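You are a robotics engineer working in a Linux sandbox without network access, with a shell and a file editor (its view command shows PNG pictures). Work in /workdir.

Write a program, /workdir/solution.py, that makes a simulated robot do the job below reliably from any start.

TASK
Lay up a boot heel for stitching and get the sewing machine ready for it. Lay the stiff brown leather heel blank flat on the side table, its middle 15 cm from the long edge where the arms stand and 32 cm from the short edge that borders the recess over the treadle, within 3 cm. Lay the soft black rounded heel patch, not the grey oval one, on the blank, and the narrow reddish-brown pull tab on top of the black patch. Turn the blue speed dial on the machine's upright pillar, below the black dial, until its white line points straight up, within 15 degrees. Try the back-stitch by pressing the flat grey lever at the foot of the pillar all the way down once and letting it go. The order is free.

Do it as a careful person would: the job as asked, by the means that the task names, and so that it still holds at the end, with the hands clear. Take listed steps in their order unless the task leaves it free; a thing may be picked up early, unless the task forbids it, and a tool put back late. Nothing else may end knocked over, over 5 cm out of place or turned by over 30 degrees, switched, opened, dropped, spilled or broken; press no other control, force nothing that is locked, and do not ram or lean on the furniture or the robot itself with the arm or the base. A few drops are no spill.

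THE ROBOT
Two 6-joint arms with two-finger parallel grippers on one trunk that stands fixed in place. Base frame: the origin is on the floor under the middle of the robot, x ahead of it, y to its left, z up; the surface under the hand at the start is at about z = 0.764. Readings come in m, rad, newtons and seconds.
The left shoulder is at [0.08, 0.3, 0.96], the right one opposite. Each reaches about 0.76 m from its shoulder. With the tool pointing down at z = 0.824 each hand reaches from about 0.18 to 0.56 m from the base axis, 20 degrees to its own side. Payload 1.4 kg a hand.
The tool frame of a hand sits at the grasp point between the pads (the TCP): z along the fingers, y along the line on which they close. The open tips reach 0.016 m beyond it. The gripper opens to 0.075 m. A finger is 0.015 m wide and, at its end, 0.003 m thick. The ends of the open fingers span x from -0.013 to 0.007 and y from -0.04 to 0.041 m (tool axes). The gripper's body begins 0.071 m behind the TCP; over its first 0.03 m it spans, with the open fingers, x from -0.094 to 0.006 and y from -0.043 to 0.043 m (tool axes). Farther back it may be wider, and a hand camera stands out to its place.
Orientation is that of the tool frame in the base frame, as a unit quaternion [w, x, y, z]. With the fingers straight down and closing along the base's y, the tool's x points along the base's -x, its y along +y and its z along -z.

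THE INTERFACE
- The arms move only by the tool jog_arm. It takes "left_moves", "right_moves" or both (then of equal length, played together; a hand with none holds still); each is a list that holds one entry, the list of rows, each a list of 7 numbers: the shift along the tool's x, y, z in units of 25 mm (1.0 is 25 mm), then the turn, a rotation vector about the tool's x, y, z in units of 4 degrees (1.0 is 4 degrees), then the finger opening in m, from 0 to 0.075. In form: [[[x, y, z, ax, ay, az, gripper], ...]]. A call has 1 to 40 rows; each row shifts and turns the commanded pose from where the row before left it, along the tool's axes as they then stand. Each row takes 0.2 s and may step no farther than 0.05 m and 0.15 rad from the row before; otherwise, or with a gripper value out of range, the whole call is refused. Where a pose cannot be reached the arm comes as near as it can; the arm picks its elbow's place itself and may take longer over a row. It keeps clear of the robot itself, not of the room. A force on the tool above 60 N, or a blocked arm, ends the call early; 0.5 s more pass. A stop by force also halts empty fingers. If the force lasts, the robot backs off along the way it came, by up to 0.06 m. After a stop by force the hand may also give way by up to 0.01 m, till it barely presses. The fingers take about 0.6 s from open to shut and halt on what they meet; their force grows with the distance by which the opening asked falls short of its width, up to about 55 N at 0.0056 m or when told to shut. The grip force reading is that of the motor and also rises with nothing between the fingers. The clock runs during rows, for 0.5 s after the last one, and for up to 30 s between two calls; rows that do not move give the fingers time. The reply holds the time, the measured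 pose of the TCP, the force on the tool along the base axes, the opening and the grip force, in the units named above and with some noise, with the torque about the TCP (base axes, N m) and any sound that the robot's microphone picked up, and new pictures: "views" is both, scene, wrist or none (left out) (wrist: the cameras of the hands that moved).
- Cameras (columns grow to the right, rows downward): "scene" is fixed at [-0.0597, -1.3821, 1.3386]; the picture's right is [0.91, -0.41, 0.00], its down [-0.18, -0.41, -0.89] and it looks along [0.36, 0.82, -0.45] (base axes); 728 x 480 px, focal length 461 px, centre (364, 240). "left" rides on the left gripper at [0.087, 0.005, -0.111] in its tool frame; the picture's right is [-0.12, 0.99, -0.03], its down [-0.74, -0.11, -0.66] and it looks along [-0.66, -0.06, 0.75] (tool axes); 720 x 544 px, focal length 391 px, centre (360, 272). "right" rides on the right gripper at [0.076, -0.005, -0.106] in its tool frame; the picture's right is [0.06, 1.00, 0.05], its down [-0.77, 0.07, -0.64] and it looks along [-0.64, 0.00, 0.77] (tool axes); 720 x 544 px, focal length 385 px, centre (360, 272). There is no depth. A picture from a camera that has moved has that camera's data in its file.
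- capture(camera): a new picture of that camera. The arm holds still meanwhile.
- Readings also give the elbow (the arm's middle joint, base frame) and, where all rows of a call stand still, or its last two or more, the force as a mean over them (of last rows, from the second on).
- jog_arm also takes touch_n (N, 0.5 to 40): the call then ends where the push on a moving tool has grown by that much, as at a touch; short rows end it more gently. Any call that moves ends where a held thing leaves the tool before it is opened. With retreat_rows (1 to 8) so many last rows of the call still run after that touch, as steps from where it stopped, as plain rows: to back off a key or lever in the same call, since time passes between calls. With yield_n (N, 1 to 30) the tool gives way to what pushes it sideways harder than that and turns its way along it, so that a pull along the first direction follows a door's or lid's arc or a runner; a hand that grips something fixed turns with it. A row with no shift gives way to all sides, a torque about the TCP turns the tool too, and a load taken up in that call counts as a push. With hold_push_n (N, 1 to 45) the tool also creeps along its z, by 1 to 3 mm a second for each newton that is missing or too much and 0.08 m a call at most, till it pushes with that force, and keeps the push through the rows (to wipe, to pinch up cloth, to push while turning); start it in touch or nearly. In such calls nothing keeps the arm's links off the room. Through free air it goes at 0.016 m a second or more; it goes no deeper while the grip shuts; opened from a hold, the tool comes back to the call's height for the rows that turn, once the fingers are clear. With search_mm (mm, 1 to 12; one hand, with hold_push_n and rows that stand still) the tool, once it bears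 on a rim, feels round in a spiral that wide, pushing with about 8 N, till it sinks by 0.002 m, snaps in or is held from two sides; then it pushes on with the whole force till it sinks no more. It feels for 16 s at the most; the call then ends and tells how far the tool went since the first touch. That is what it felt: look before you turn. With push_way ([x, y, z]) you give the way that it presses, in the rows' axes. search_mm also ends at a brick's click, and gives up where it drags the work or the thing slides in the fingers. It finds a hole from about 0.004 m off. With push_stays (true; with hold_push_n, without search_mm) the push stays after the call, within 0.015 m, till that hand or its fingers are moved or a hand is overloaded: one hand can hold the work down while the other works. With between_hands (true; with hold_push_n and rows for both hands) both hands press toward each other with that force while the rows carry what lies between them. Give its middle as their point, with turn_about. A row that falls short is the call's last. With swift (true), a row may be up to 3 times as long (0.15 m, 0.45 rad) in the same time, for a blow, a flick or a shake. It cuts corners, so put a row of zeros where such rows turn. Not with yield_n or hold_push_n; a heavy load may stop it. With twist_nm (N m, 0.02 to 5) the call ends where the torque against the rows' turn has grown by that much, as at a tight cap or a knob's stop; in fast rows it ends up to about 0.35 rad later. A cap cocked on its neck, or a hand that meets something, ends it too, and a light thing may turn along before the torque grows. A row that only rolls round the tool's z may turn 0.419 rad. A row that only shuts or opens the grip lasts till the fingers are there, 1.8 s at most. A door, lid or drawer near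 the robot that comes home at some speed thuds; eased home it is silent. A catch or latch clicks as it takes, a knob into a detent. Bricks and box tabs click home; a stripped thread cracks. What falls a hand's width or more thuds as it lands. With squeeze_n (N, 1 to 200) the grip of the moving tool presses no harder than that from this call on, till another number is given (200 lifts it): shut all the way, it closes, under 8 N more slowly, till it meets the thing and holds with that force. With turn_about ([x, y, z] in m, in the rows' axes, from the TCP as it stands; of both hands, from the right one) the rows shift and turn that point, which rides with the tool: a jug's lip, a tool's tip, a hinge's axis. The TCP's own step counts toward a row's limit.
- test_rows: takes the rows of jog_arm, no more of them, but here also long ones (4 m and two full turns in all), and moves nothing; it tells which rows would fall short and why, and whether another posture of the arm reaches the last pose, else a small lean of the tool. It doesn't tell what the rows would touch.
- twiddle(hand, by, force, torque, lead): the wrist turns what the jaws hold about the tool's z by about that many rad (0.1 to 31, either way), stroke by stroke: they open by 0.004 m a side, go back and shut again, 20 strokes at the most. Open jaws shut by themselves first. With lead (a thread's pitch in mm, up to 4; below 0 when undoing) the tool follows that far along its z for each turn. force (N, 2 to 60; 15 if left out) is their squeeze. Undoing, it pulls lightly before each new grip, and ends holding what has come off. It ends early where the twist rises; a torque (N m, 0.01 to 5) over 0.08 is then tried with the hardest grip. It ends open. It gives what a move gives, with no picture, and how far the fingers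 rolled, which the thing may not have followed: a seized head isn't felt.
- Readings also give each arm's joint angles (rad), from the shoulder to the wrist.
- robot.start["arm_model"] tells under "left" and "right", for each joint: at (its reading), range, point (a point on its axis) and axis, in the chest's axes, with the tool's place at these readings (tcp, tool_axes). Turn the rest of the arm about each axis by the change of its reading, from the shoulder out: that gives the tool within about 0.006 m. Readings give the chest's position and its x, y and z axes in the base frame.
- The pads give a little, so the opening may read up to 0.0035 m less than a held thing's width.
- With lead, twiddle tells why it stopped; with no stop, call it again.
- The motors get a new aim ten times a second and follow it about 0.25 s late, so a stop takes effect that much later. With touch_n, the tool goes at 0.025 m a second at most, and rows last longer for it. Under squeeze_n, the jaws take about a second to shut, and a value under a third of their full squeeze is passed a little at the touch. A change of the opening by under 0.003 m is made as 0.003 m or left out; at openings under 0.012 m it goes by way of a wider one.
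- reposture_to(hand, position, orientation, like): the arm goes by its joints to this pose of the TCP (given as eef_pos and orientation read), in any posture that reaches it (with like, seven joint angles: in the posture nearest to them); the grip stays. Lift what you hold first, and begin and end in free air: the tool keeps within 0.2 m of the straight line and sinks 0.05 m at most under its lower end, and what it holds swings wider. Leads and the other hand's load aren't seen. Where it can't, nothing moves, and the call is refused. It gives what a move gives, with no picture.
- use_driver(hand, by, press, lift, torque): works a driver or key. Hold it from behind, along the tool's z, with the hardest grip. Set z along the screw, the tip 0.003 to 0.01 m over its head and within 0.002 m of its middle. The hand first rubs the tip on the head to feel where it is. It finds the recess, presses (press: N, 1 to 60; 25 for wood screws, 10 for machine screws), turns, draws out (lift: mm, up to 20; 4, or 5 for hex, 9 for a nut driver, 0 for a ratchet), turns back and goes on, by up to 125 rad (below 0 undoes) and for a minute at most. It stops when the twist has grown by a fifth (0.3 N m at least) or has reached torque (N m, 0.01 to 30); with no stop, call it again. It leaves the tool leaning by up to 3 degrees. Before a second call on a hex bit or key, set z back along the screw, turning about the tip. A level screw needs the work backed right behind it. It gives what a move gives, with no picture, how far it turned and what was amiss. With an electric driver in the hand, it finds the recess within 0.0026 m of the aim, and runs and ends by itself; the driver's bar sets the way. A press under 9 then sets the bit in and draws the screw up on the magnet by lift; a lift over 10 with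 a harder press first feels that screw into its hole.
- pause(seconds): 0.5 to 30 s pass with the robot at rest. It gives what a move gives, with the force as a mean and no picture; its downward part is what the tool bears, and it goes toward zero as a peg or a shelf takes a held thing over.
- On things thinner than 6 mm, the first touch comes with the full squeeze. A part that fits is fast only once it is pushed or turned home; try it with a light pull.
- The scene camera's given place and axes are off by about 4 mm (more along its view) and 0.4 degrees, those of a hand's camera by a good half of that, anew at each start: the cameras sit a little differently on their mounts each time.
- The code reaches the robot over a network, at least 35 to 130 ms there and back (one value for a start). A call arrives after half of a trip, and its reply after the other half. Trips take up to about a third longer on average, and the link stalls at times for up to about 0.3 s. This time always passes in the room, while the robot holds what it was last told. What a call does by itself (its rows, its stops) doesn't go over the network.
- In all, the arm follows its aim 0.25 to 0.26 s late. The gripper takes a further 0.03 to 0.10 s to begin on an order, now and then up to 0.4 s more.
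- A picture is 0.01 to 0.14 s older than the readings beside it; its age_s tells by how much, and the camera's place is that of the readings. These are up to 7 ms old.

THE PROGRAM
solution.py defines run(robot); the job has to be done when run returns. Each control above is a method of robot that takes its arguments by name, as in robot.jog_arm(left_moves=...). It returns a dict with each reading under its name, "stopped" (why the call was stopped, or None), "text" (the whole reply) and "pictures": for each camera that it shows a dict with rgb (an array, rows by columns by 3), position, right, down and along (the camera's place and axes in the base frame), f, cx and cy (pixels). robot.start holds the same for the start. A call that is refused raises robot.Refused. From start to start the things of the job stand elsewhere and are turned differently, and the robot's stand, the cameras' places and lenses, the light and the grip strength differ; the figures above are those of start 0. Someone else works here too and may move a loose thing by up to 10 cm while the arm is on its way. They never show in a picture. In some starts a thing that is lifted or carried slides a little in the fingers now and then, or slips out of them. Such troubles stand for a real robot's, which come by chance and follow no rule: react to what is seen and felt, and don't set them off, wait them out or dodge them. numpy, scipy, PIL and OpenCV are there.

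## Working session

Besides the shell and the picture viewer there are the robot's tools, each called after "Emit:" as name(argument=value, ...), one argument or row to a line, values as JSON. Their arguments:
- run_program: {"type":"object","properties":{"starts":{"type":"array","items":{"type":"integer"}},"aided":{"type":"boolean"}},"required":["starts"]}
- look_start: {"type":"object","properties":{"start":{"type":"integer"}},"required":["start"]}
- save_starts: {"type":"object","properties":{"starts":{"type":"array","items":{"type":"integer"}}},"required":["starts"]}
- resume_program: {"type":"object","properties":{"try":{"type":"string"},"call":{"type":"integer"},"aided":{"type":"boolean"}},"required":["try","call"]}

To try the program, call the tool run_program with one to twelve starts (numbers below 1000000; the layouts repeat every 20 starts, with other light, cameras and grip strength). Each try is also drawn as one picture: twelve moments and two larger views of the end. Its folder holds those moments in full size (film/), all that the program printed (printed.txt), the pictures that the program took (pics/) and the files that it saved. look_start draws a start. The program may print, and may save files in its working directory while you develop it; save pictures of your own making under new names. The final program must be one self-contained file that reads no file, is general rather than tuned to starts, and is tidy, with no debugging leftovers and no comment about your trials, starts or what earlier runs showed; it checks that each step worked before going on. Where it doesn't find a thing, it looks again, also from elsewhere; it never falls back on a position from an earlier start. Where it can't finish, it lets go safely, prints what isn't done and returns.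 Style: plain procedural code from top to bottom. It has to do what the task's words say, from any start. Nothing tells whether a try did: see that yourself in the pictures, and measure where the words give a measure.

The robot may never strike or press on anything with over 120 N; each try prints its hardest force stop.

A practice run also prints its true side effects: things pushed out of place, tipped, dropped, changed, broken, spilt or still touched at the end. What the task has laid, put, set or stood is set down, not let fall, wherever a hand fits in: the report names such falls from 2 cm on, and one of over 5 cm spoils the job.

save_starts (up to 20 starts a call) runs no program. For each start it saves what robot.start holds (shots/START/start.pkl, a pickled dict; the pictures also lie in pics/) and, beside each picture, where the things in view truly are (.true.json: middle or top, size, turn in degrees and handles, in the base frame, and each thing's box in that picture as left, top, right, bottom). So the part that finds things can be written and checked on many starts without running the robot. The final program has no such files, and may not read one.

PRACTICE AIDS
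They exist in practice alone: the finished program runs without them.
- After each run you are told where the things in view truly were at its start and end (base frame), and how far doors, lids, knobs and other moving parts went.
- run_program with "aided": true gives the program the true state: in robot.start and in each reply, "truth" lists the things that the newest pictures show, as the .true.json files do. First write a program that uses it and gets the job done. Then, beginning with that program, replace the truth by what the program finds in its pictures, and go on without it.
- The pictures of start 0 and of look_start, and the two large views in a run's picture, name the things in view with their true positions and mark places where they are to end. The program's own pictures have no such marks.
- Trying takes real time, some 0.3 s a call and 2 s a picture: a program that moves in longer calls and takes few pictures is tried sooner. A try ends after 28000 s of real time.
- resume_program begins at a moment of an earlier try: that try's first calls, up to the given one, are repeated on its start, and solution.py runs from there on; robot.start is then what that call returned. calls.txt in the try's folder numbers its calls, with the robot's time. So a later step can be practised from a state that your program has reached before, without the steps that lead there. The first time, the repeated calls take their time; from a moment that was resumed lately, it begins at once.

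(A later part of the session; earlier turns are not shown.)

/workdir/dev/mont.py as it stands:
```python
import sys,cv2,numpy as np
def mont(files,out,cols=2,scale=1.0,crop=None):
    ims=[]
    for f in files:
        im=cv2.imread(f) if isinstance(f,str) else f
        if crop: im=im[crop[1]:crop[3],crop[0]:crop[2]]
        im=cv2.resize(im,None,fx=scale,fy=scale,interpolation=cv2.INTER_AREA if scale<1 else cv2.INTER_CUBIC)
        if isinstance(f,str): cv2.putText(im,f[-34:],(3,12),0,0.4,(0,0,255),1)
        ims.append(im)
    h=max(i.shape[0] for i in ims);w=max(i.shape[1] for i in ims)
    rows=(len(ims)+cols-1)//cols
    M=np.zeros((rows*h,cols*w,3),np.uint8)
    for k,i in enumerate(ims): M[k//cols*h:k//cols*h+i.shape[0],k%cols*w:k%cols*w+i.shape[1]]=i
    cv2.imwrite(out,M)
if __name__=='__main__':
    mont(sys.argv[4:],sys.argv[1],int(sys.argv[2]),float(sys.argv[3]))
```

View /tmp/m.png

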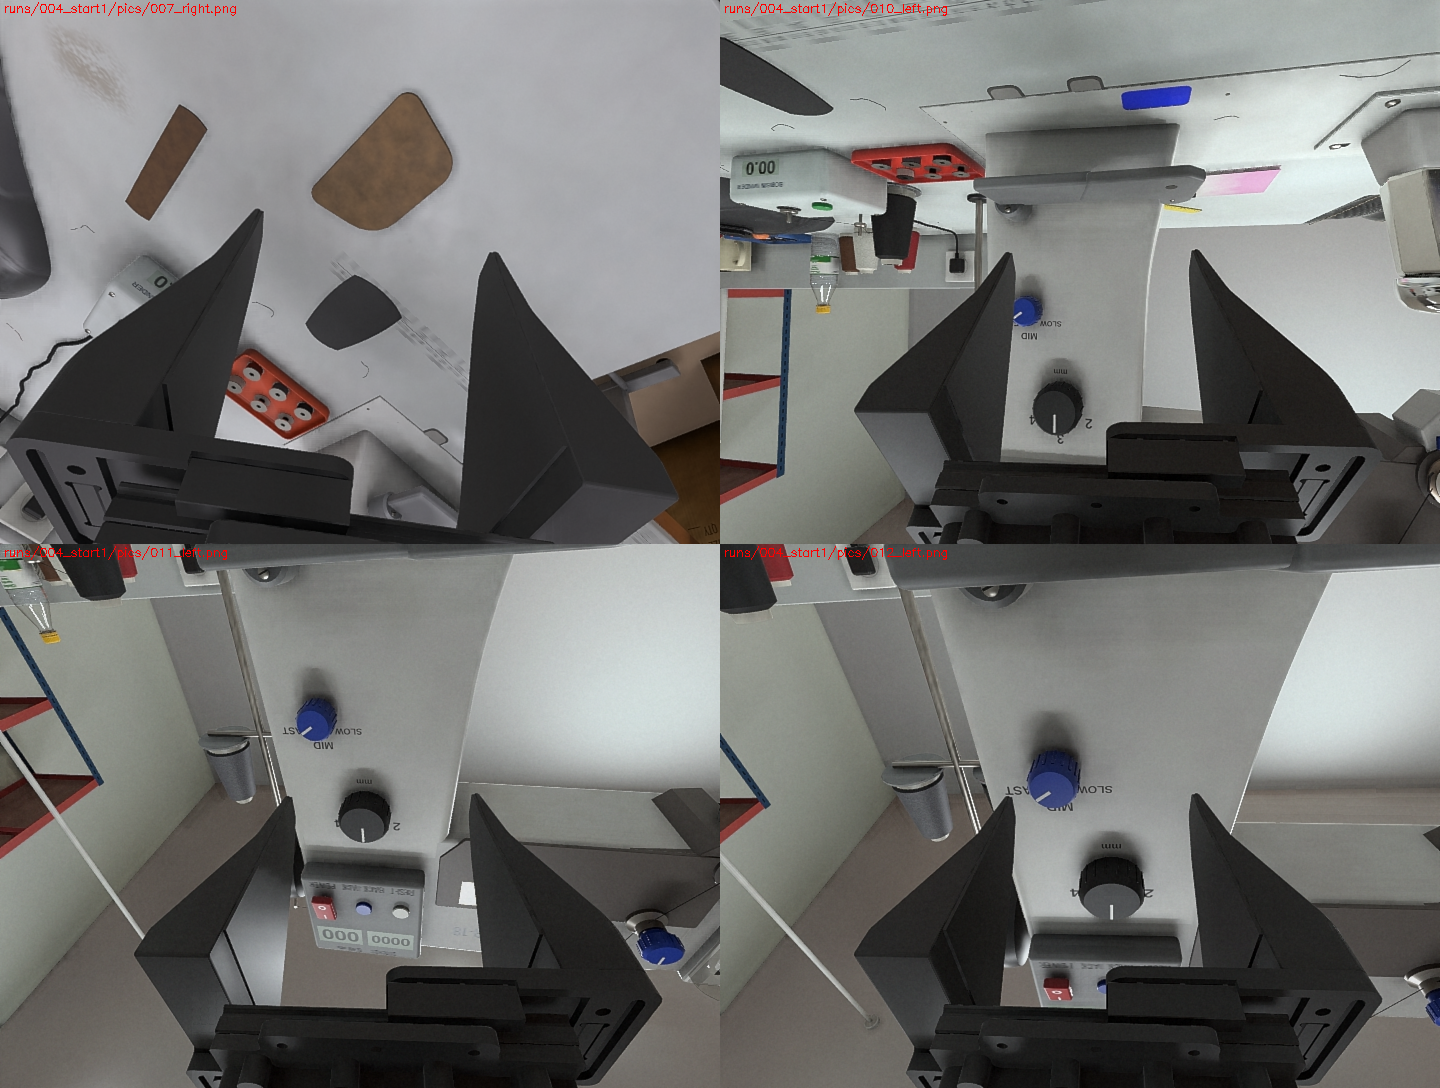

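```bash
cd /workdir; cat > /tmp/a.py <<'E'
import pickle,numpy as np
np.set_printoptions(precision=3,suppress=True,linewidth=200)
def ray(s,u,v):
    p=pickle.load(open(f'shots/{s}/start.pkl','rb'))['pictures']['scene']
    d=p['along']+p['right']*(u-p['cx'])/p['f']+p['down']*(v-p['cy'])/p['f']
    return p['position'],d/np.linalg.norm(d)
def tri(obs):
    A=0;b=0;R=[ray(*o) for o in obs]
    for o,d in R:
        M=np.eye(3)-np.outer(d,d);A=A+M;b=b+M@o
    x=np.linalg.solve(A,b);return x,[round(np.linalg.norm(np.cross(x-o,d)),3) for o,d in R]
print('top front right',tri([(0,288,232),(1,227,207),(3,1003-728,203),(12,282,683-480),(17,1005-728,757-480)]))
print('bottom front right',tri([(0,288,264),(1,228,234),(3,1003-728,229),(12,283,704-480),(17,1005-728,790-480)]))
print('top back right',tri([(0,175,247),(1,168,200),(3,935-728,196),(12,220,673-480),(17,884-728,769-480)]))
E
python3 /tmp/a.py
cat > dev/kin.py <<'E'
import numpy as np
from scipy.spatial.transform import Rotation as Rot
def fk(m,q,jac=False):
    R=np.eye(3);t=np.zeros(3);ax=[];pt=[]
    for a,p,d in zip(np.array(m['axis']),np.array(m['point'])+[0,0,0.96],q-np.array(m['at'])):
        ax.append(R@a);pt.append(R@p+t)
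        T=Rot.from_rotvec(a*d).as_matrix()
        t=t+R@(p-T@p);R=R@T
    P=R@(np.array(m['tcp'])+[0,0,0.96])+t;Q=R@np.array(m['tool_axes']).T
    if jac:
        ax=np.array(ax);return P,Q,np.vstack([np.cross(ax,P-np.array(pt)).T,ax.T])
    return P,Q
def ik(m,p,R,q0=None,margin=0.04):
    lo,hi=np.array(m['range']).T;lo=lo+margin;hi=hi-margin;lo[2]=hi[2]=0;lo[3]=0.3
    q=np.array(m['at'] if q0 is None else q0,float)
    for i in range(80):
        P,Q,J=fk(m,q,True)
        e=np.r_[p-P,0.2*Rot.from_matrix(R@Q.T).as_rotvec()];J[3:]*=0.2
        if np.linalg.norm(e)<2e-4: return q
        dq=J.T@np.linalg.solve(J@J.T+1e-4*np.eye(6),e)
        q=np.clip(q+dq/max(1,np.abs(dq).max()/0.3),lo,hi)
    return None
def ori(yaw,tilt,roll=0):
    return Rot.from_euler('ZYZ',[yaw,180-tilt,roll],degrees=True).as_matrix()
E
cat > /tmp/b.py <<'E'
import sys,pickle;sys.path.insert(0,'dev')
from kin import *
np.set_printoptions(precision=2,suppress=True,linewidth=200)
L=pickle.load(open('runs/004_start1/log.pkl','rb'));M=L[0][1]['arm_model']
for tag,r in L[::3]:
    for h in ['left','right']:
        P,Q=fk(M[h],np.array(r[h+'_joint angles']));q=r[h+'_orientation']
        print(h,(P-r[h+'_eef_pos'])*1000,np.degrees((Rot.from_matrix(Q)*Rot.from_quat(q[1:]+q[:1]).inv()).as_rotvec()),end='; ')
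    print()
for tilt in [-30,-20,-10,0,10,20,30,40,60,75,90]:
    print('tilt',tilt,end=': ')
    for z in [0.77,0.82,0.87,0.93,1.0]:
        ok=[r for r in np.arange(0.1,0.8,0.01) if ik(M['right'],np.array([0.06+r,-0.3,z]),ori(0,tilt)) is not None]
        print('z',z,(round(float(min(ok)),2),round(float(max(ok)),2)) if ok else None,end=' ')
    print()
E
python3 /tmp/b.py
```

```text
top front right (array([ 0.158, -0.474,  0.882]), [np.float64(0.014), np.float64(0.008), np.float64(0.006), np.float64(0.005), np.float64(0.006)])
bottom front right (array([ 0.153, -0.475,  0.813]), [np.float64(0.004), np.float64(0.006), np.float64(0.008), np.float64(0.002), np.float64(0.01)])
top back right (array([-0.075, -0.432,  0.865]), [np.float64(0.022), np.float64(0.013), np.float64(0.005), np.float64(0.009), np.float64(0.005)])
left [0.08 0.26 0.28] [0.06 0.02 0.12]; right [-0.2  -0.16 -0.17] [ 0.04 -0.04 -0.01]; 
left [ 0.08 -0.14  0.28] [0.06 0.02 0.  ]; right [-0.41  0.07  0.22] [-0.06  0.05  0.11]; 
left [ 0.08 -0.04  0.28] [0.06 0.02 0.  ]; right [-0.31 -0.14  0.32] [-0.06  0.05 -0.12]; 
left [-0.14  0.03 -0.17] [0.04 0.12 0.01]; right [ 0.04 -0.3  -0.1 ] [ 0.09 -0.04 -0.05]; 
left [-0.26 -0.4  -0.43] [-0.03  0.03 -0.14]; right [ 0.04 -0.3  -0.1 ] [ 0.09 -0.04 -0.05]; 
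tilt -30: z 0.77 (0.1, 0.34) z 0.82 (0.1, 0.32) z 0.87 (0.1, 0.28) z 0.93 (0.1, 0.19) z 1.0 None 
tilt -20: z 0.77 (0.1, 0.4) z 0.82 (0.1, 0.38) z 0.87 (0.1, 0.34) z 0.93 (0.1, 0.27) z 1.0 None 
tilt -10: z 0.77 (0.1, 0.44) z 0.82 (0.1, 0.43) z 0.87 (0.1, 0.41) z 0.93 (0.1, 0.35) z 1.0 None 
tilt 0: z 0.77 (0.1, 0.48) z 0.82 (0.1, 0.48) z 0.87 (0.1, 0.46) z 0.93 (0.1, 0.42) z 1.0 (0.12, 0.33) 
tilt 10: z 0.77 (0.1, 0.53) z 0.82 (0.1, 0.52) z 0.87 (0.1, 0.51) z 0.93 (0.1, 0.48) z 1.0 (0.1, 0.42) 
tilt 20: z 0.77 (0.15, 0.57) z 0.82 (0.1, 0.56) z 0.87 (0.1, 0.55) z 0.93 (0.1, 0.53) z 1.0 (0.1, 0.49) 
tilt 30: z 0.77 (0.19, 0.61) z 0.82 (0.14, 0.61) z 0.87 (0.1, 0.59) z 0.93 (0.1, 0.57) z 1.0 (0.1, 0.54) 
tilt 40: z 0.77 (0.24, 0.65) z 0.82 (0.21, 0.65) z 0.87 (0.11, 0.64) z 0.93 (0.1, 0.62) z 1.0 (0.1, 0.59) 
tilt 60: z 0.77 (0.31, 0.72) z 0.82 (0.3, 0.72) z 0.87 (0.28, 0.71) z 0.93 (0.18, 0.7) z 1.0 (0.13, 0.68) 
tilt 75: z 0.77 (0.46, 0.74) z 0.82 (0.41, 0.75) z 0.87 (0.34, 0.75) z 0.93 (0.3, 0.75) z 1.0 (0.2, 0.73) 
tilt 90: z 0.77 (0.59, 0.75) z 0.82 (0.56, 0.76) z 0.87 (0.52, 0.77) z 0.93 (0.42, 0.77) z 1.0 (0.31, 0.76) 
```

```bash
cd /workdir; cat > dev/lib1.py <<'E'
import pickle
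import cv2
np.set_printoptions(precision=4,suppress=True,linewidth=200)
S={}
LOG=[]
OUT=[]
def say(*a):
    OUT.append(' '.join(str(x) for x in a)); open('out.txt','w').write('\n'.join(OUT)+'\n')
def pose(r,h):
    q=r[h+'_orientation'];return np.array(r[h+'_eef_pos'],float),Rot.from_quat([*q[1:],q[0]]).as_matrix()
def init(robot):
    S['robot']=robot;S['last']=robot.start
    S['M']=robot.start.get('arm_model') or ARM
    for h in('left','right'):
        S[h]=pose(robot.start,h);S[h+'g']=0.075
    LOG.append(('start',robot.start))
def rows_of(poses,g):
    return [[*map(float,R0.T@(p1-p0)/0.025),*map(float,np.degrees(Rot.from_matrix(R0.T@R1).as_rotvec())/4),float(g)] for (p0,R0),(p1,R1) in zip(poses,poses[1:])]
def line(p0,R0,p1,R1,v,w):
    rv=Rot.from_matrix(R0.T@R1).as_rotvec()
    n=int(max(1,np.ceil(np.linalg.norm(p1-p0)/v),np.ceil(np.linalg.norm(rv)/w)))
    return [(p0+(p1-p0)*i/n,R0@Rot.from_rotvec(rv*i/n).as_matrix()) for i in range(n+1)]
def show(tag,h,r):
    p,R=pose(r,h)
    extra=[l for l in r['text'].split('\n') if not l.startswith(('time','left_','right_','chest','pictures')) and 'joints allow' not in l]
    say(f"#{len(LOG)} {tag} t={r['time']:.1f} p={p} dp={((p-S[h][0])*1000).round(1)} dr={np.degrees(Rot.from_matrix(S[h][1].T@R).as_rotvec()).round(1)} F={r.get(h+'_mean force',r[h+'_force'])} T={r[h+'_wrist_torque']} gap={r[h+'_finger_gap']} gf={r[h+'_grip_force']}",r['stopped'] or '',*extra)
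def move(h,p=None,R=None,g=None,v=0.03,w=0.12,still=0,tag='',**kw):
    p=S[h][0] if p is None else np.array(p,float);R=S[h][1] if R is None else R
    g=S[h+'g'] if g is None else g
    m=S['M'][h];q0=np.array(S['last'][h+'_joint angles'])
    q1=ik(m,p,R,q0)
    if q1 is None:
        say(tag,'unreachable',p);return None
    P=line(*S[h],p,R,v,w)
    if any(ik(m,*x,q0,0.01) is None for x in P[1:-1]):
        q0=ik(m,*S[h],q0,0)
        P=[S[h]]+[fk(m,q0+(q1-q0)*s) for s in np.linspace(0,1,min(38,int(len(P)*1.5)+2))[1:-1]]+[(p,R)]
    r=S['robot'].jog_arm(**{h+'_moves':[rows_of(P,g)+[[0,0,0,0,0,0,g]]*still]},**kw)
    S[h]=(p,R);S[h+'g']=g;S['last']=r
    show(tag,h,r);LOG.append((tag,r))
    if r['stopped']: S[h]=pose(r,h)
    return r
def save():
    pickle.dump(LOG,open('log.pkl','wb'))
def truth(name):
    for tag,r in LOG[::-1]:
        for t in r.get('truth') or []:
            if name in t['name']: return t
BASE={'left':np.array([0.06,0.3]),'right':np.array([0.06,-0.3])}
def azim(h,p): return np.degrees(np.arctan2(p[1]-BASE[h][1],p[0]-BASE[h][0]))
E
python3 - <<'E'
import pickle
st=pickle.load(open('/workdir/shots/0/start.pkl','rb'))
open('/workdir/dev/lib1.py','a').write('ARM='+repr(st['arm_model'])+'\n')
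E
cat > dev/e2.py <<'E'
def run(robot):
    init(robot)
    h='right'
    for i in range(8): move(h,S[h][0]+[0,0,0.0005],tag='creep')
    b=np.array(truth('blank')['centre']);k=np.array(truth('black heel')['centre']);t=np.array(truth('pull tab')['centre'])
    c=(b+k+t)/3
    move('left',[0.33,0.42,0.95])
    rng=np.random.default_rng(1);n=0
    while n<18:
        yaw=rng.uniform(-60,120);tilt=rng.uniform(-30,15);roll=rng.uniform(-25,25)
        R=ori(yaw,tilt)@Rot.from_euler('x',roll,degrees=True).as_matrix()
        look=R@np.array([-0.42,0,0.9]);d=rng.uniform(0.28,0.42)
        cam=c-look*d;p=cam-R@np.array([0.082,-0.01,-0.108])
        if p[2]<0.86 or cam[0]<0.22 or p[0]<0.25 or max(p[0],cam[0],(p+R@[-0.09,0,-0.25])[0])>k[0]+0.0 or max(p[1],cam[1])>0.08 or ik(S['M'][h],p,R) is None: continue
        q=ik(S['M'][h],p,R)
        mid=p.copy();mid[2]=max(p[2],0.9)
        r=move(h,p,R,views='wrist',tag='view');n+=1
    save()
E
cat dev/kin.py dev/lib1.py dev/e2.py > solution.py
```

```text
(no output)
```

Emit:
run_program(
  starts=[2,5,19],
  aided=true,
)

```text
start 2: the program ran to its end; ended at 52 s after 27 calls; force stops 0; side effects: reverse lever was not taken as far as it goes; picture: runs/005_start2/film.png
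truly, at the start (base frame, m): speed dial middle [0.609, 0.238, 0.944], turned to 55.0 degrees (shut -60.0, open 60.0); reverse lever middle [0.569, 0.291, 0.845], turned to -0.0 degrees (shut 0.0, open 14.0); flat heel counter blank middle [0.366, -0.071, 0.77], turned 6.0 degrees; front of the side table top [0.379, -0.505, 0.768], turned -84.0 degrees; black heel patch middle [0.526, 0.053, 0.769], its own corners [[0.48, 0.078, 0.769], [0.486, 0.019, 0.769], [0.571, 0.036, 0.769], [0.567, 0.079, 0.769]], 100% lying open; brown pull tab middle [0.558, -0.155, 0.769], its own corners [[0.494, -0.148, 0.769], [0.497, -0.175, 0.769], [0.622, -0.161, 0.769], [0.619, -0.135, 0.769]], 100% lying open; grey toe patch middle [0.342, -0.389, 0.769], its own corners [[0.293, -0.364, 0.769], [0.306, -0.43, 0.769], [0.388, -0.403, 0.769], [0.379, -0.359, 0.769]], 100% lying open; stitch length dial middle [0.605, 0.268, 1.028], turned to 0.0 degrees (shut -60.0, open 60.0); boot buckle middle [0.715, -0.32, 0.831], turned -48.0 degrees; grey bobbin middle [0.63, 0.076, 0.777], turned -70.0 degrees; red bobbin dish middle [0.65, 0.083, 0.775], turned -70.0 degrees; knee lifter middle [0.546, 0.35, 0.568], turned to -0.0 degrees (shut 0.0, open 14.0); empty bobbin middle [0.669, 0.09, 0.777], turned -70.0 degrees; hook cover middle [0.615, 0.593, 0.934], turned to -0.0 degrees (shut 0.0, open 120.0); blue pre-tension knob middle [0.559, 0.517, 1.136], turned to 0.0 degrees (shut -90.0, open 90.0); winder spindle middle [0.69, -0.075, 0.83], turned to 0.0 degrees (shut 0.0, open 360.0)
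truly, at the end (base frame, m): speed dial middle [0.609, 0.238, 0.944], turned to 55.0 degrees (shut -60.0, open 60.0); reverse lever middle [0.569, 0.291, 0.845], turned to -0.0 degrees (shut 0.0, open 14.0); flat heel counter blank middle [0.366, -0.071, 0.77], turned 6.0 degrees; front of the side table top [0.379, -0.505, 0.768], turned -84.0 degrees; black heel patch middle [0.526, 0.053, 0.769], its own corners [[0.48, 0.078, 0.769], [0.486, 0.019, 0.769], [0.571, 0.036, 0.769], [0.567, 0.079, 0.769]], 100% lying open; brown pull tab middle [0.558, -0.155, 0.769], its own corners [[0.494, -0.148, 0.769], [0.497, -0.175, 0.769], [0.622, -0.161, 0.769], [0.619, -0.135, 0.769]], 100% lying open; thread tension nut middle [0.555, 0.564, 1.065], turned to 0.0 degrees (shut -90.0, open 90.0); winder spindle middle [0.69, -0.075, 0.83], turned to 0.0 degrees (shut 0.0, open 360.0); green winder key middle [0.672, -0.017, 0.828], slid to -0.0 (shut 0.0, open 0.002); blue pre-tension knob middle [0.559, 0.517, 1.136], turned to 0.0 degrees (shut -90.0, open 90.0); grey toe patch middle [0.342, -0.389, 0.769], its own corners [[0.293, -0.364, 0.769], [0.306, -0.43, 0.769], [0.388, -0.403, 0.769], [0.379, -0.359, 0.769]], 100% lying open; stitch length dial middle [0.605, 0.268, 1.028], turned to 0.0 degrees (shut -60.0, open 60.0); red bobbin middle [0.643, 0.04, 0.777], turned -70.0 degrees; hook cover middle [0.615, 0.593, 0.934], turned to -0.0 degrees (shut 0.0, open 120.0); grey bobbin middle [0.63, 0.076, 0.777], turned -70.0 degrees; roller foot middle [0.599, 0.644, 0.965], turned to -0.0 degrees (shut 0.0, open 360.0)
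truly, parts that move: speed dial turns from -60 (shut) to 60 (open) degrees: 55 at the start, 55 to 55 on the way, 55 at the end; reverse lever turns from 0 (shut) to 14 (open) degrees: -0 at the start, -0 to -0 on the way, -0 at the end; stitch length dial turns from -60 (shut) to 60 (open) degrees: 0 at the start, 0 to 0 on the way, 0 at the end; knee lifter turns from 0 (shut) to 14 (open) degrees: -0 at the start, -0 to -0 on the way, -0 at the end; hook cover turns from 0 (shut) to 120 (open) degrees: -0 at the start, -0 to -0 on the way, -0 at the end; blue pre-tension knob turns from -90 (shut) to 90 (open) degrees: 0 at the start, 0 to 0 on the way, 0 at the end; winder spindle turns from 0 (shut) to 360 (open) degrees: 0 at the start, 0 to 0 on the way, 0 at the end; green winder key slides from 0 (shut) to 2 (open) mm: -0 at the start, -0 to -0 on the way, -0 at the end

start 5: the program ran to its end; ended at 55 s after 27 calls; force stops 0; side effects: reverse lever was not taken as far as it goes; picture: runs/005_start5/film.png
truly, at the start (base frame, m): speed dial middle [0.641, 0.188, 0.938], turned to 55.0 degrees (shut -60.0, open 60.0); reverse lever middle [0.603, 0.242, 0.84], turned to -0.0 degrees (shut 0.0, open 14.0); flat heel counter blank middle [0.419, 0.01, 0.765], turned 3.0 degrees; front of the side table top [0.378, -0.545, 0.763], turned -87.0 degrees; black heel patch middle [0.55, 0.007, 0.764], its own corners [[0.505, 0.034, 0.764], [0.508, -0.025, 0.764], [0.594, -0.012, 0.764], [0.592, 0.031, 0.764]], 100% lying open; brown pull tab middle [0.572, -0.202, 0.764], its own corners [[0.509, -0.193, 0.764], [0.511, -0.219, 0.764], [0.636, -0.212, 0.764], [0.634, -0.185, 0.764]], 100% lying open; grey toe patch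 middle [0.345, -0.426, 0.764], its own corners [[0.298, -0.4, 0.764], [0.308, -0.465, 0.764], [0.391, -0.442, 0.764], [0.384, -0.398, 0.764]], 100% lying open; stitch length dial middle [0.639, 0.217, 1.023], turned to 0.0 degrees (shut -60.0, open 60.0); boot buckle middle [0.722, -0.375, 0.825], turned -50.0 degrees; power switch middle [0.625, 0.174, 1.126], turned to 12.0 degrees (shut -12.0, open 12.0); hook cover middle [0.664, 0.542, 0.928], turned to -0.0 degrees (shut 0.0, open 120.0); knee lifter middle [0.584, 0.302, 0.563], turned to -0.0 degrees (shut 0.0, open 14.0); green winder key middle [0.693, -0.07, 0.822], slid to -0.0 (shut 0.0, open 0.002); black bobbin middle [0.685, 0.071, 0.772], turned -87.0 degrees; spare boot upper middle [0.787, -0.406, 0.791], its own corners [[0.531, -0.374, 0.768], [0.555, -0.621, 0.764], [1.044, -0.447, 0.764], [0.906, -0.252, 0.764]], 93% lying open; boot buckle middle [0.799, -0.321, 0.829], turned -66.0 degrees
truly, at the end (base frame, m): speed dial middle [0.641, 0.188, 0.938], turned to 55.0 degrees (shut -60.0, open 60.0); reverse lever middle [0.603, 0.242, 0.84], turned to -0.0 degrees (shut 0.0, open 14.0); flat heel counter blank middle [0.419, 0.01, 0.765], turned 3.0 degrees; front of the side table top [0.378, -0.545, 0.763], turned -87.0 degrees; black heel patch middle [0.55, 0.007, 0.764], its own corners [[0.505, 0.034, 0.764], [0.508, -0.025, 0.764], [0.594, -0.012, 0.764], [0.592, 0.031, 0.764]], 100% lying open; brown pull tab middle [0.572, -0.202, 0.764], its own corners [[0.509, -0.193, 0.764], [0.511, -0.219, 0.764], [0.636, -0.212, 0.764], [0.634, -0.185, 0.764]], 100% lying open; green winder key middle [0.693, -0.07, 0.822], slid to -0.0 (shut 0.0, open 0.002); winder spindle middle [0.708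, -0.129, 0.824], turned to 0.0 degrees (shut 0.0, open 360.0); grey bobbin middle [0.687, 0.033, 0.772], turned -87.0 degrees; black bobbin middle [0.685, 0.071, 0.772], turned -87.0 degrees; red bobbin dish middle [0.708, 0.034, 0.77], turned -87.0 degrees; empty bobbin middle [0.729, 0.036, 0.772], turned -87.0 degrees; empty bobbin middle [0.727, 0.074, 0.772], turned -87.0 degrees; stitch length dial middle [0.639, 0.217, 1.023], turned to 0.0 degrees (shut -60.0, open 60.0); power switch middle [0.625, 0.174, 1.126], turned to 12.0 degrees (shut -12.0, open 12.0); hook cover middle [0.664, 0.542, 0.928], turned to -0.0 degrees (shut 0.0, open 120.0)
truly, parts that move: speed dial turns from -60 (shut) to 60 (open) degrees: 55 at the start, 55 to 55 on the way, 55 at the end; reverse lever turns from 0 (shut) to 14 (open) degrees: -0 at the start, -0 to -0 on the way, -0 at the end; stitch length dial turns from -60 (shut) to 60 (open) degrees: 0 at the start, 0 to 0 on the way, 0 at the end; power switch turns from -12 (shut) to 12 (open) degrees: 12 at the start, 12 to 12 on the way, 12 at the end; hook cover turns from 0 (shut) to 120 (open) degrees: -0 at the start, -0 to -0 on the way, -0 at the end; knee lifter turns from 0 (shut) to 14 (open) degrees: -0 at the start, -0 to -0 on the way, -0 at the end; green winder key slides from 0 (shut) to 2 (open) mm: -0 at the start, -0 to -0 on the way, -0 at the end; thread tension nut turns from -90 (shut) to 90 (open) degrees: 0 at the start, 0 to 0 on the way, 0 at the end

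start 19: the program ran to its end; ended at 69 s after 27 calls; force stops 0; side effects: reverse lever was not taken as far as it goes; picture: runs/005_start19/film.png
truly, at the start (base frame, m): speed dial middle [0.663, 0.073, 0.935], turned to 55.0 degrees (shut -60.0, open 60.0); reverse lever middle [0.631, 0.131, 0.837], turned to -0.0 degrees (shut 0.0, open 14.0); flat heel counter blank middle [0.357, -0.042, 0.762], turned -2.0 degrees; front of the side table top [0.328, -0.629, 0.76], turned -92.0 degrees; black heel patch middle [0.554, -0.098, 0.761], its own corners [[0.512, -0.066, 0.761], [0.51, -0.126, 0.761], [0.597, -0.121, 0.761], [0.598, -0.078, 0.761]], 100% lying open; brown pull tab middle [0.556, -0.308, 0.761], its own corners [[0.494, -0.292, 0.761], [0.493, -0.319, 0.761], [0.618, -0.324, 0.761], [0.619, -0.297, 0.761]], 100% lying open; grey toe patch middle [0.308, -0.508, 0.761], its own corners [[0.264, -0.477, 0.761], [0.267, -0.544, 0.761], [0.352, -0.529, 0.761], [0.35, -0.484, 0.761]], 100% lying open; thread tension nut middle [0.657, 0.403, 1.057], turned to 0.0 degrees (shut -90.0, open 90.0); boot buckle middle [0.688, -0.494, 0.822], turned -56.0 degrees; stitch length dial middle [0.663, 0.103, 1.02], turned to 0.0 degrees (shut -60.0, open 60.0); blue pre-tension knob middle [0.654, 0.357, 1.128], turned to 0.0 degrees (shut -90.0, open 90.0); roller foot middle [0.712, 0.477, 0.956], turned to -0.0 degrees (shut 0.0, open 360.0); presser bar middle [0.717, 0.471, 0.986], slid to -0.0 (shut 0.0, open 0.012); grey bobbin middle [0.694, -0.085, 0.769], turned -92.0 degrees; boot buckle middle [0.627, 0.608, 0.811], turned -58.0 degrees; white bobbin middle [0.734, -0.125, 0.769], turned -92.0 degrees
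truly, at the end (base frame, m): speed dial middle [0.663, 0.073, 0.935], turned to 55.0 degrees (shut -60.0, open 60.0); reverse lever middle [0.631, 0.131, 0.837], turned to -0.0 degrees (shut 0.0, open 14.0); flat heel counter blank middle [0.357, -0.042, 0.762], turned -2.0 degrees; front of the side table top [0.328, -0.629, 0.76], turned -92.0 degrees; black heel patch middle [0.554, -0.098, 0.761], its own corners [[0.512, -0.066, 0.761], [0.51, -0.126, 0.761], [0.597, -0.121, 0.761], [0.598, -0.078, 0.761]], 100% lying open; brown pull tab middle [0.556, -0.308, 0.761], its own corners [[0.494, -0.292, 0.761], [0.493, -0.319, 0.761], [0.618, -0.324, 0.761], [0.619, -0.297, 0.761]], 100% lying open; winder spindle middle [0.699, -0.248, 0.822], turned to 0.0 degrees (shut 0.0, open 360.0); red bobbin middle [0.692, -0.123, 0.769], turned -92.0 degrees; grey bobbin middle [0.694, -0.085, 0.769], turned -92.0 degrees; black bobbin middle [0.695, -0.047, 0.769], turned -92.0 degrees; red bobbin dish middle [0.715, -0.086, 0.767], turned -92.0 degrees; white bobbin middle [0.734, -0.125, 0.769], turned -92.0 degrees; empty bobbin middle [0.736, -0.087, 0.769], turned -92.0 degrees; empty bobbin middle [0.737, -0.049, 0.769], turned -92.0 degrees; thread tension nut middle [0.657, 0.403, 1.057], turned to 0.0 degrees (shut -90.0, open 90.0); stitch length dial middle [0.663, 0.103, 1.02], turned to 0.0 degrees (shut -60.0, open 60.0)
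truly, parts that move: speed dial turns from -60 (shut) to 60 (open) degrees: 55 at the start, 55 to 55 on the way, 55 at the end; reverse lever turns from 0 (shut) to 14 (open) degrees: -0 at the start, -0 to -0 on the way, -0 at the end; thread tension nut turns from -90 (shut) to 90 (open) degrees: 0 at the start, 0 to 0 on the way, 0 at the end; stitch length dial turns from -60 (shut) to 60 (open) degrees: 0 at the start, 0 to 0 on the way, 0 at the end; blue pre-tension knob turns from -90 (shut) to 90 (open) degrees: 0 at the start, 0 to 0 on the way, 0 at the end; roller foot turns from 0 (shut) to 360 (open) degrees: -0 at the start, -0 to -0 on the way, -0 at the end; presser bar slides from 0 (shut) to 12 (open) mm: -0 at the start, -0 to -0 on the way, -0 at the end; green winder key slides from 0 (shut) to 2 (open) mm: -0 at the start, -0 to -0 on the way, -0 at the end
```

```bash
cd /workdir; cut -c1-150 runs/005_start2/out.txt | head -20; grep -h -i 'reach\|block\|stop' runs/005_*/out.txt | cut -c1-400; python3 dev/mont.py /tmp/m.png 5 0.4 runs/005_start5/pics/0[012]?_right.png
```

```text
#1 creep t=0.8 p=[ 0.3975 -0.3003  0.8855] dp=[-0.2  0.2 -0.4] dr=[ 0.1  0.1 -0.1] F=[-0.5, 0.4, -0.3] T=[0.0, -0.03, 0.0] gap=0.0749 gf=0.0 
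#2 creep t=1.6 p=[ 0.3974 -0.3003  0.8854] dp=[-0.3  0.2 -1. ] dr=[ 0.1  0.1 -0.1] F=[-1.8, 0.2, -0.1] T=[0.07, -0.03, 0.03] gap=0.0749 gf=0.0 
#3 creep t=2.4 p=[ 0.3974 -0.3003  0.8855] dp=[-0.3  0.2 -1.4] dr=[ 0.1  0.1 -0.1] F=[-1.9, -0.5, -0.9] T=[0.01, -0.05, -0.01] gap=0.0749 gf=0.1 
#4 creep t=3.2 p=[ 0.3968 -0.3     0.8859] dp=[-0.9  0.5 -1.5] dr=[-0.   0.2 -0.1] F=[0.9, 0.7, -1.4] T=[0.0, -0.05, 0.0] gap=0.0749 gf=0.2 
#5 creep t=4.0 p=[ 0.3969 -0.3     0.8858] dp=[-0.8  0.5 -2.1] dr=[-0.   0.2 -0.1] F=[-0.7, 0.9, -0.5] T=[0.03, -0.02, 0.02] gap=0.0749 gf=0.0 
#6 creep t=4.8 p=[ 0.3959 -0.3003  0.8861] dp=[-1.8  0.2 -2.3] dr=[-0.   0.6 -0. ] F=[-1.2, 0.3, -2.4] T=[-0.04, -0.02, 0.01] gap=0.0749 gf=0.1 
#7 creep t=5.6 p=[ 0.3959 -0.3     0.8861] dp=[-1.8  0.5 -2.8] dr=[-0.   0.6 -0.1] F=[-0.9, 0.4, -1.0] T=[0.03, -0.06, 0.06] gap=0.0749 gf=0.0 
#8 creep t=6.4 p=[ 0.3949 -0.2998  0.8861] dp=[-2.8  0.7 -3.3] dr=[-0.   0.7 -0.1] F=[-0.2, 0.3, -2.3] T=[0.03, -0.06, 0.04] gap=0.0749 gf=0.1 
#9  t=8.0 p=[0.33   0.4227 0.9427] dp=[ 0.   2.7 -7.3] dr=[-0.1  0.9 -0.2] F=[3.4, -0.1, -0.1] T=[0.06, 0.0, 0.05] gap=0.0749 gf=0.0 
#10 view t=9.8 p=[ 0.3963 -0.1955  0.997 ] dp=[-1.8 -0.5  0.2] dr=[0.6 0.1 0.4] F=[-6.7, -0.4, -3.5] T=[-0.07, -0.08, -0.09] gap=0.0749 gf=0.1 
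#11 view t=11.7 p=[ 0.4006 -0.0824  0.9656] dp=[-1.4 -1.1  3.2] dr=[-0.6 -0.2 -0.5] F=[-0.4, -0.4, 0.1] T=[0.03, 0.02, 0.08] gap=0.0749 gf=0.1 
#12 view t=13.5 p=[ 0.4476 -0.078   0.9536] dp=[-3.3  0.2  3.8] dr=[ 0.2 -0.4 -0.8] F=[-8.5, -2.5, -3.0] T=[-0.09, -0.06, 0.01] gap=0.0749 gf=0.1 
#13 view t=15.1 p=[ 0.4228 -0.0083  0.9175] dp=[ 0.5 -1.7  4.2] dr=[-0.5  0.3 -0.4] F=[-6.7, -7.0, -1.9] T=[0.06, 0.03, 0.04] gap=0.0749 gf=0.0 
#14 view t=18.4 p=[ 0.3871 -0.1221  1.0135] dp=[ 0.1  1.9 -4.5] dr=[-0.1  0.4  0. ] F=[7.9, 5.6, 4.5] T=[-0.08, 0.0, -0.07] gap=0.0749 gf=0.0 
#15 view t=19.9 p=[ 0.4205 -0.105   0.9415] dp=[0.2 1.4 6.1] dr=[ 0.5 -0.1  0.1] F=[-2.0, -1.2, 1.5] T=[-0.04, 0.0, -0.07] gap=0.0749 gf=0.0 
#16 view t=23.0 p=[ 0.4187 -0.0605  0.9101] dp=[-0.3  1.3 -5.5] dr=[ 1.   0.5 -0.4] F=[3.9, 1.6, -0.3] T=[-0.04, -0.03, 0.03] gap=0.0749 gf=0.2 
#17 view t=27.2 p=[ 0.4155 -0.1529  0.9436] dp=[ 0.8  1.2 -3.2] dr=[-0.6  0.3  0. ] F=[5.5, 4.0, 1.2] T=[-0.04, 0.07, -0.05] gap=0.0749 gf=0.1 
#18 view t=28.6 p=[ 0.4616 -0.0709  0.9208] dp=[-2.3 -0.7  1.2] dr=[ 0.2 -0.5 -0.2] F=[-9.0, -8.1, -3.0] T=[0.07, -0.04, -0.04] gap=0.0749 gf=0.0 
#19 view t=30.7 p=[ 0.3483 -0.1332  0.9856] dp=[ 0.8  2.4 -4.2] dr=[-0.7  0.4 -0.6] F=[3.3, 2.4, 1.4] T=[-0.01, 0.03, 0.09] gap=0.0749 gf=0.1 
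#20 view t=32.0 p=[ 0.392  -0.0822  0.9451] dp=[-0.6  0.7  0.9] dr=[ 0.2 -0.3 -0.4] F=[-6.7, -6.5, -2.6] T=[0.09, 0.0, 0.1] gap=0.0749 gf=0.1 
```

View /tmp/m.png

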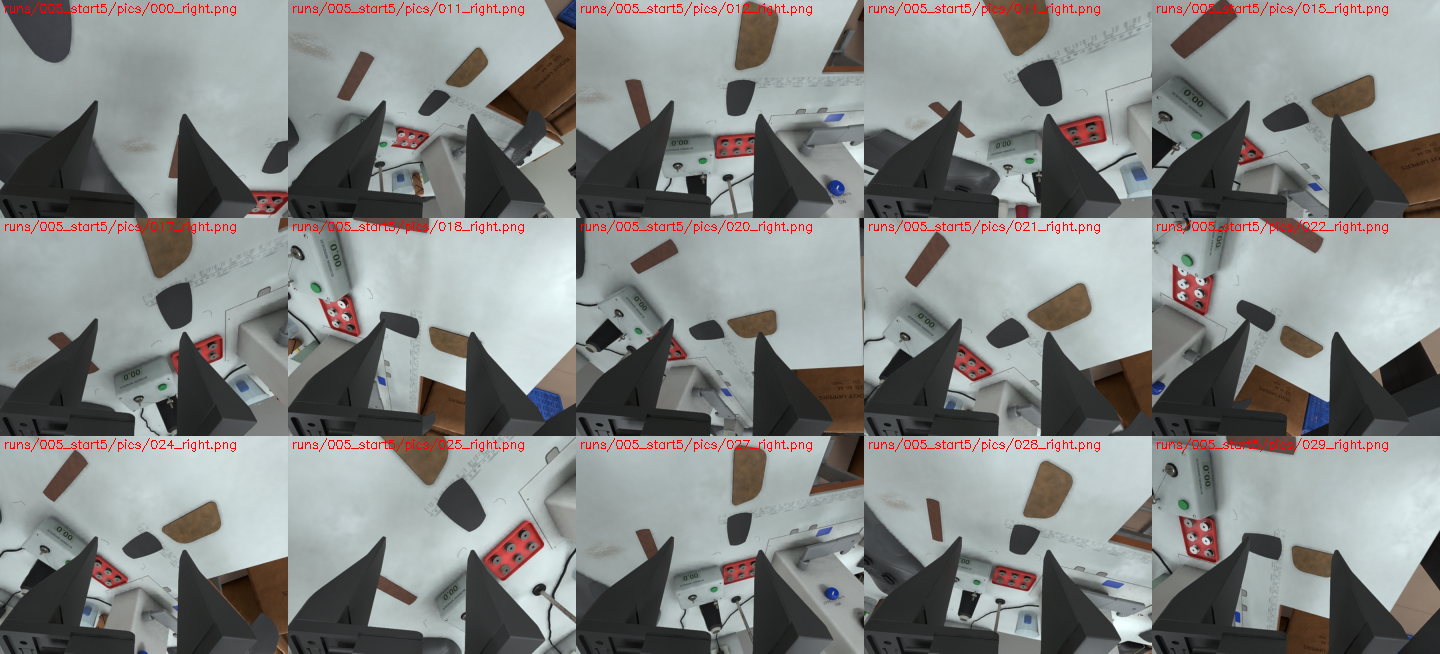

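```bash
cd /workdir; cat > dev/cal.py <<'E'
import sys,pickle,cv2;sys.path.insert(0,'/workdir/dev')
from kin import *
from scipy.optimize import least_squares
from scipy import ndimage as ni
np.set_printoptions(precision=2,suppress=True,linewidth=200)
def camR(p): 
    return Rot.from_matrix(np.stack([p['right'],p['down'],p['along']],1)).as_matrix()
def rays(p,uv): return np.c_[(uv[:,0]+.5-p['cx'])/p['f'],(uv[:,1]+.5-p['cy'])/p['f'],np.ones(len(uv))]
def plane(C,R,d,z):
    w=d@R.T;return C[:2]+w[:,:2]*((z-C[2])/w[:,2])[:,None]
def blobs(p):
    im=cv2.GaussianBlur(p['rgb'].astype(np.float32),(0,0),1)
    b=im[...,2]
    bg=cv2.resize(cv2.morphologyEx(cv2.resize(b,None,fx=.25,fy=.25,interpolation=cv2.INTER_AREA),cv2.MORPH_CLOSE,np.ones((45,45))),b.shape[::-1])
    m=(b/bg<0.72).astype(np.uint8)
    out=[]
    for c in cv2.findContours(m,cv2.RETR_EXTERNAL,cv2.CHAIN_APPROX_NONE)[0]:
        a=cv2.contourArea(c)
        x,y,w,h=cv2.boundingRect(c)
        if a<500 or x<2 or y<2 or x+w>718 or y+h>542 or a<0.92*cv2.contourArea(cv2.convexHull(c)): continue
        c=ni.gaussian_filter1d(c[:,0].astype(float),2,axis=0,mode='wrap')
        t=np.roll(c,-2,0)-np.roll(c,2,0);n=np.c_[t[:,1],-t[:,0]];n/=np.linalg.norm(n,axis=1)[:,None]
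        if ((c-c.mean(0))*n).sum()<0:n=-n
        s=np.linspace(-4,4,33);P=c[:,None]+n[:,None]*s[:,None]
        v=ni.map_coordinates(b,[P[...,1],P[...,0]],order=1)
        g=np.maximum(np.diff(v,axis=1),0)**2
        off=(g*(s[1:]+s[:-1])/2).sum(1)/g.sum(1)
        out.append(c+n*ni.gaussian_filter1d(off,2,mode='wrap')[:,None])
    return out
TH=np.linspace(0,2*np.pi,36,endpoint=False);U=np.c_[np.cos(TH),np.sin(TH)]
def load(f,h='right'):
    L=pickle.load(open(f,'rb'));T={}
    for tag,r in L:
        for t in r.get('truth') or []: T.setdefault(t['name'],t)
    names=['flat heel counter blank','black heel patch','brown pull tab','grey toe patch']
    z=T[names[0]]['foot_top_z'][0];Z=[z+.003,z+.0015,z+.0015,z+.0015]
    V=[]
    for tag,r in L:
        if h not in r['pictures']: continue
        p=r['pictures'][h];ob={}
        for c in blobs(p):
            d=rays(p,c);xy=plane(p['position'],camR(p),d,z)
            for i,n in enumerate(names):
                if np.linalg.norm(xy.mean(0)-T[n]['centre'][:2])<0.04 and cv2.contourArea(np.float32(xy))>0.002: ob[i]=d
        V.append(dict(C=p['position'],R=camR(p),ob=ob,q=np.array(r[h+'_joint angles']),F=r[h+'_force'],Tq=r[h+'_wrist_torque']))
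    return L[0][1]['arm_model'][h],V,Z,[T[n] for n in names]
def cen(xy):
    m=cv2.moments(np.float32(xy*1000));return np.array([m['m10'],m['m01']])/m['m00']/1000
def resid(V,cams,Z,T,anchor=1):
    H={};Cn={}
    for v,(C,R) in zip(V,cams):
        for i,d in v['ob'].items():
            xy=plane(C,R,d[::2],Z[i]);H.setdefault(i,[]).append((xy@U.T).max(0))
    r=[]
    for i in H:
        h=np.array(H[i]);r.append((h-h.mean(0)).ravel()*1000)
    a=[]
    for i in H:
        h=np.mean(H[i],0);c=np.array([h[0]-h[18],h[9]-h[27]])/2
        if i<3:a.append((c-T[i]['centre'][:2])*1000*anchor)
    return np.concatenate(r),np.concatenate(a)
def cam_of(m,v,dq,dt=np.zeros(6)):
    P,Q=fk(m,v['q']);P2,Q2=fk(m,v['q']+np.insert(dq,2,0))
    P2=P2+Q2@dt[:3];Q2=Q2@Rot.from_rotvec(dt[3:]).as_matrix()
    return P2+Q2@Q.T@(v['C']-P),Q2@Q.T@v['R']
if __name__=='__main__':
  for s in (2,5,19):
    m,V,Z,T=load(f'runs/005_start{s}/log.pkl');V=[v for v in V if v['ob']]
    for name,n,f in [('none',1,lambda x,v:cam_of(m,v,np.zeros(6))),('tool',6,lambda x,v:cam_of(m,v,np.zeros(6),x*[.2,.2,.2,1,1,1])),('joint',6,lambda x,v:cam_of(m,v,x)),('both',12,lambda x,v:cam_of(m,v,x[:6],x[6:]*[.1,.1,.1,.2,.2,.2]))]:
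        def F(x):
            r,a=resid(V,[f(x,v) for v in V],Z,T,3);return np.r_[r,a,x*100]
        o=least_squares(F,np.zeros(n));r,a=resid(V,[f(o.x,v) for v in V],Z,T)
        print(s,name,'rms %.2f'%r.std(),a,np.degrees(o.x))
E
python3 dev/cal.py
```

```text
2 none rms 1.47 [ 6.07  3.89 -1.69  3.73  4.06  6.78] [0.]
2 tool rms 1.00 [1.05 2.88 1.56 3.7  2.95 1.91] [ 0.1   0.58 -0.56  0.97  0.6  -1.31]
2 joint rms 0.87 [-1.06 -1.86 -2.62  1.42  2.18 -0.64] [ 0.07  0.02  0.49 -0.1   0.49 -1.2 ]
2 both rms 0.74 [-0.91 -0.35 -0.69  0.31  0.81 -0.88] [-0.04  0.1   0.44 -0.08  0.29 -1.33  0.82  0.88 -3.42  2.57  1.27 -0.35]
5 none rms 1.84 [ 0.99  5.53 13.28 11.38  2.88 -1.05] [0.]
5 tool rms 1.23 [2.71 3.54 3.05 4.93 3.9  3.12] [ 0.65  0.5  -0.11 -0.16  0.1   3.03]
5 joint rms 0.82 [-0.76 -1.73 -2.11  1.82  1.87 -0.08] [-0.3  -0.33  0.96 -0.11 -0.13  3.19]
5 both rms 0.79 [-0.27 -0.73 -0.7   0.73  1.19  0.49] [-0.35 -0.46  0.99 -0.12 -0.2   2.94  0.81  0.6  -1.27  1.45  0.4   0.53]
19 none rms 7.96 [ 29.63   2.77  15.53   8.17   3.34 -13.82] [0.]
19 tool rms 6.38 [ 0.31  5.33  6.96  2.6   3.9  -8.41] [ 2.75 -0.24  5.66 -2.94 -2.8   2.98]
19 joint rms 0.81 [-2.79 -3.69  1.93  2.1  -3.34  1.66] [-2.48  0.4  -0.49  2.32 -3.26  1.52]
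19 both rms 0.83 [-3.09 -3.15  2.03  2.09 -2.68  1.38] [-2.44  0.06 -0.22  2.18 -3.22  1.56 -0.36 -0.11  1.27 -0.38  0.16  0.32]/workdir/dev/cal.py:27: RuntimeWarning: invalid value encountered in divide
  off=(g*(s[1:]+s[:-1])/2).sum(1)/g.sum(1)
```

```bash
cd /workdir
cat > dev/e3.py <<'E'
def run(robot):
    init(robot)
    h='right'
    B=truth('blank');b=np.array(B['centre']);k=np.array(truth('black heel')['centre']);t=np.array(truth('pull tab')['centre'])
    z=B['foot_top_z'][0];yaw=B['yaw'];o=np.array(truth('reverse')['pivot'])
    goal=o+ori(yaw,180)@[-0.272,-0.31,-0.078]
    def at(p,dz): return np.array([p[0],p[1],z+dz])
    move(h,at(b,0.07),ori(yaw,0),views='wrist',tag='hover')
    move(h,at(b,0.03),views='wrist',tag='low')
    for dz in (0.018,0.012,0.008,0.004,0.0,-0.005,-0.01): move(h,at(b,dz),tag='down',still=2)
    move(h,at(b,0.008),tag='ease',views='wrist')
    move(h,g=0,squeeze_n=20,still=3,tag='grip',views='wrist')
    move(h,at(b,0.06),v=0.01,tag='lift',views='both')
    move(h,at(goal,0.06),v=0.02,tag='carry')
    move(h,at(goal,0.008),v=0.008,tag='set')
    move(h,g=0.075,squeeze_n=200,still=2,tag='open')
    move(h,at(goal,0.08),v=0.015,tag='up',views='wrist')
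    say(truth('blank'))
    for name,c,tilt,g in(('black heel',k,30,0.04),('pull tab',t,20,0.045)):
        a=azim(h,c) if tilt==30 else yaw
        move(h,at(c,0.06),ori(a,tilt),g=g,views='wrist',tag='hover')
        for dz in (0.018,0.008,0.0,-0.005): move(h,at(c,dz),v=0.01,tag='down',still=2)
        move(h,views='wrist');say(truth(name))
        move(h,g=0,still=3,tag='grip',views='wrist');say(truth(name))
        move(h,at(c,0.07),v=0.01,tag='lift',views='both');say(truth(name))
        move(h,at(goal,0.07),v=0.02,tag='carry',views='wrist');say(truth(name))
        move(h,at(goal,0.012),v=0.008,tag='set',views='wrist');say(truth(name))
        move(h,g=g,still=2,tag='open',views='wrist');say(truth(name))
        move(h,at(goal,0.08),v=0.015,tag='up')
        move(h,at(goal,0.10)-[0.05,0,0],ori(yaw,0),g=0.075,tag='look',views='wrist');say(truth(name))
    save()
E
cat dev/kin.py dev/lib1.py dev/e3.py > solution.py
```

```text
(no output)
```

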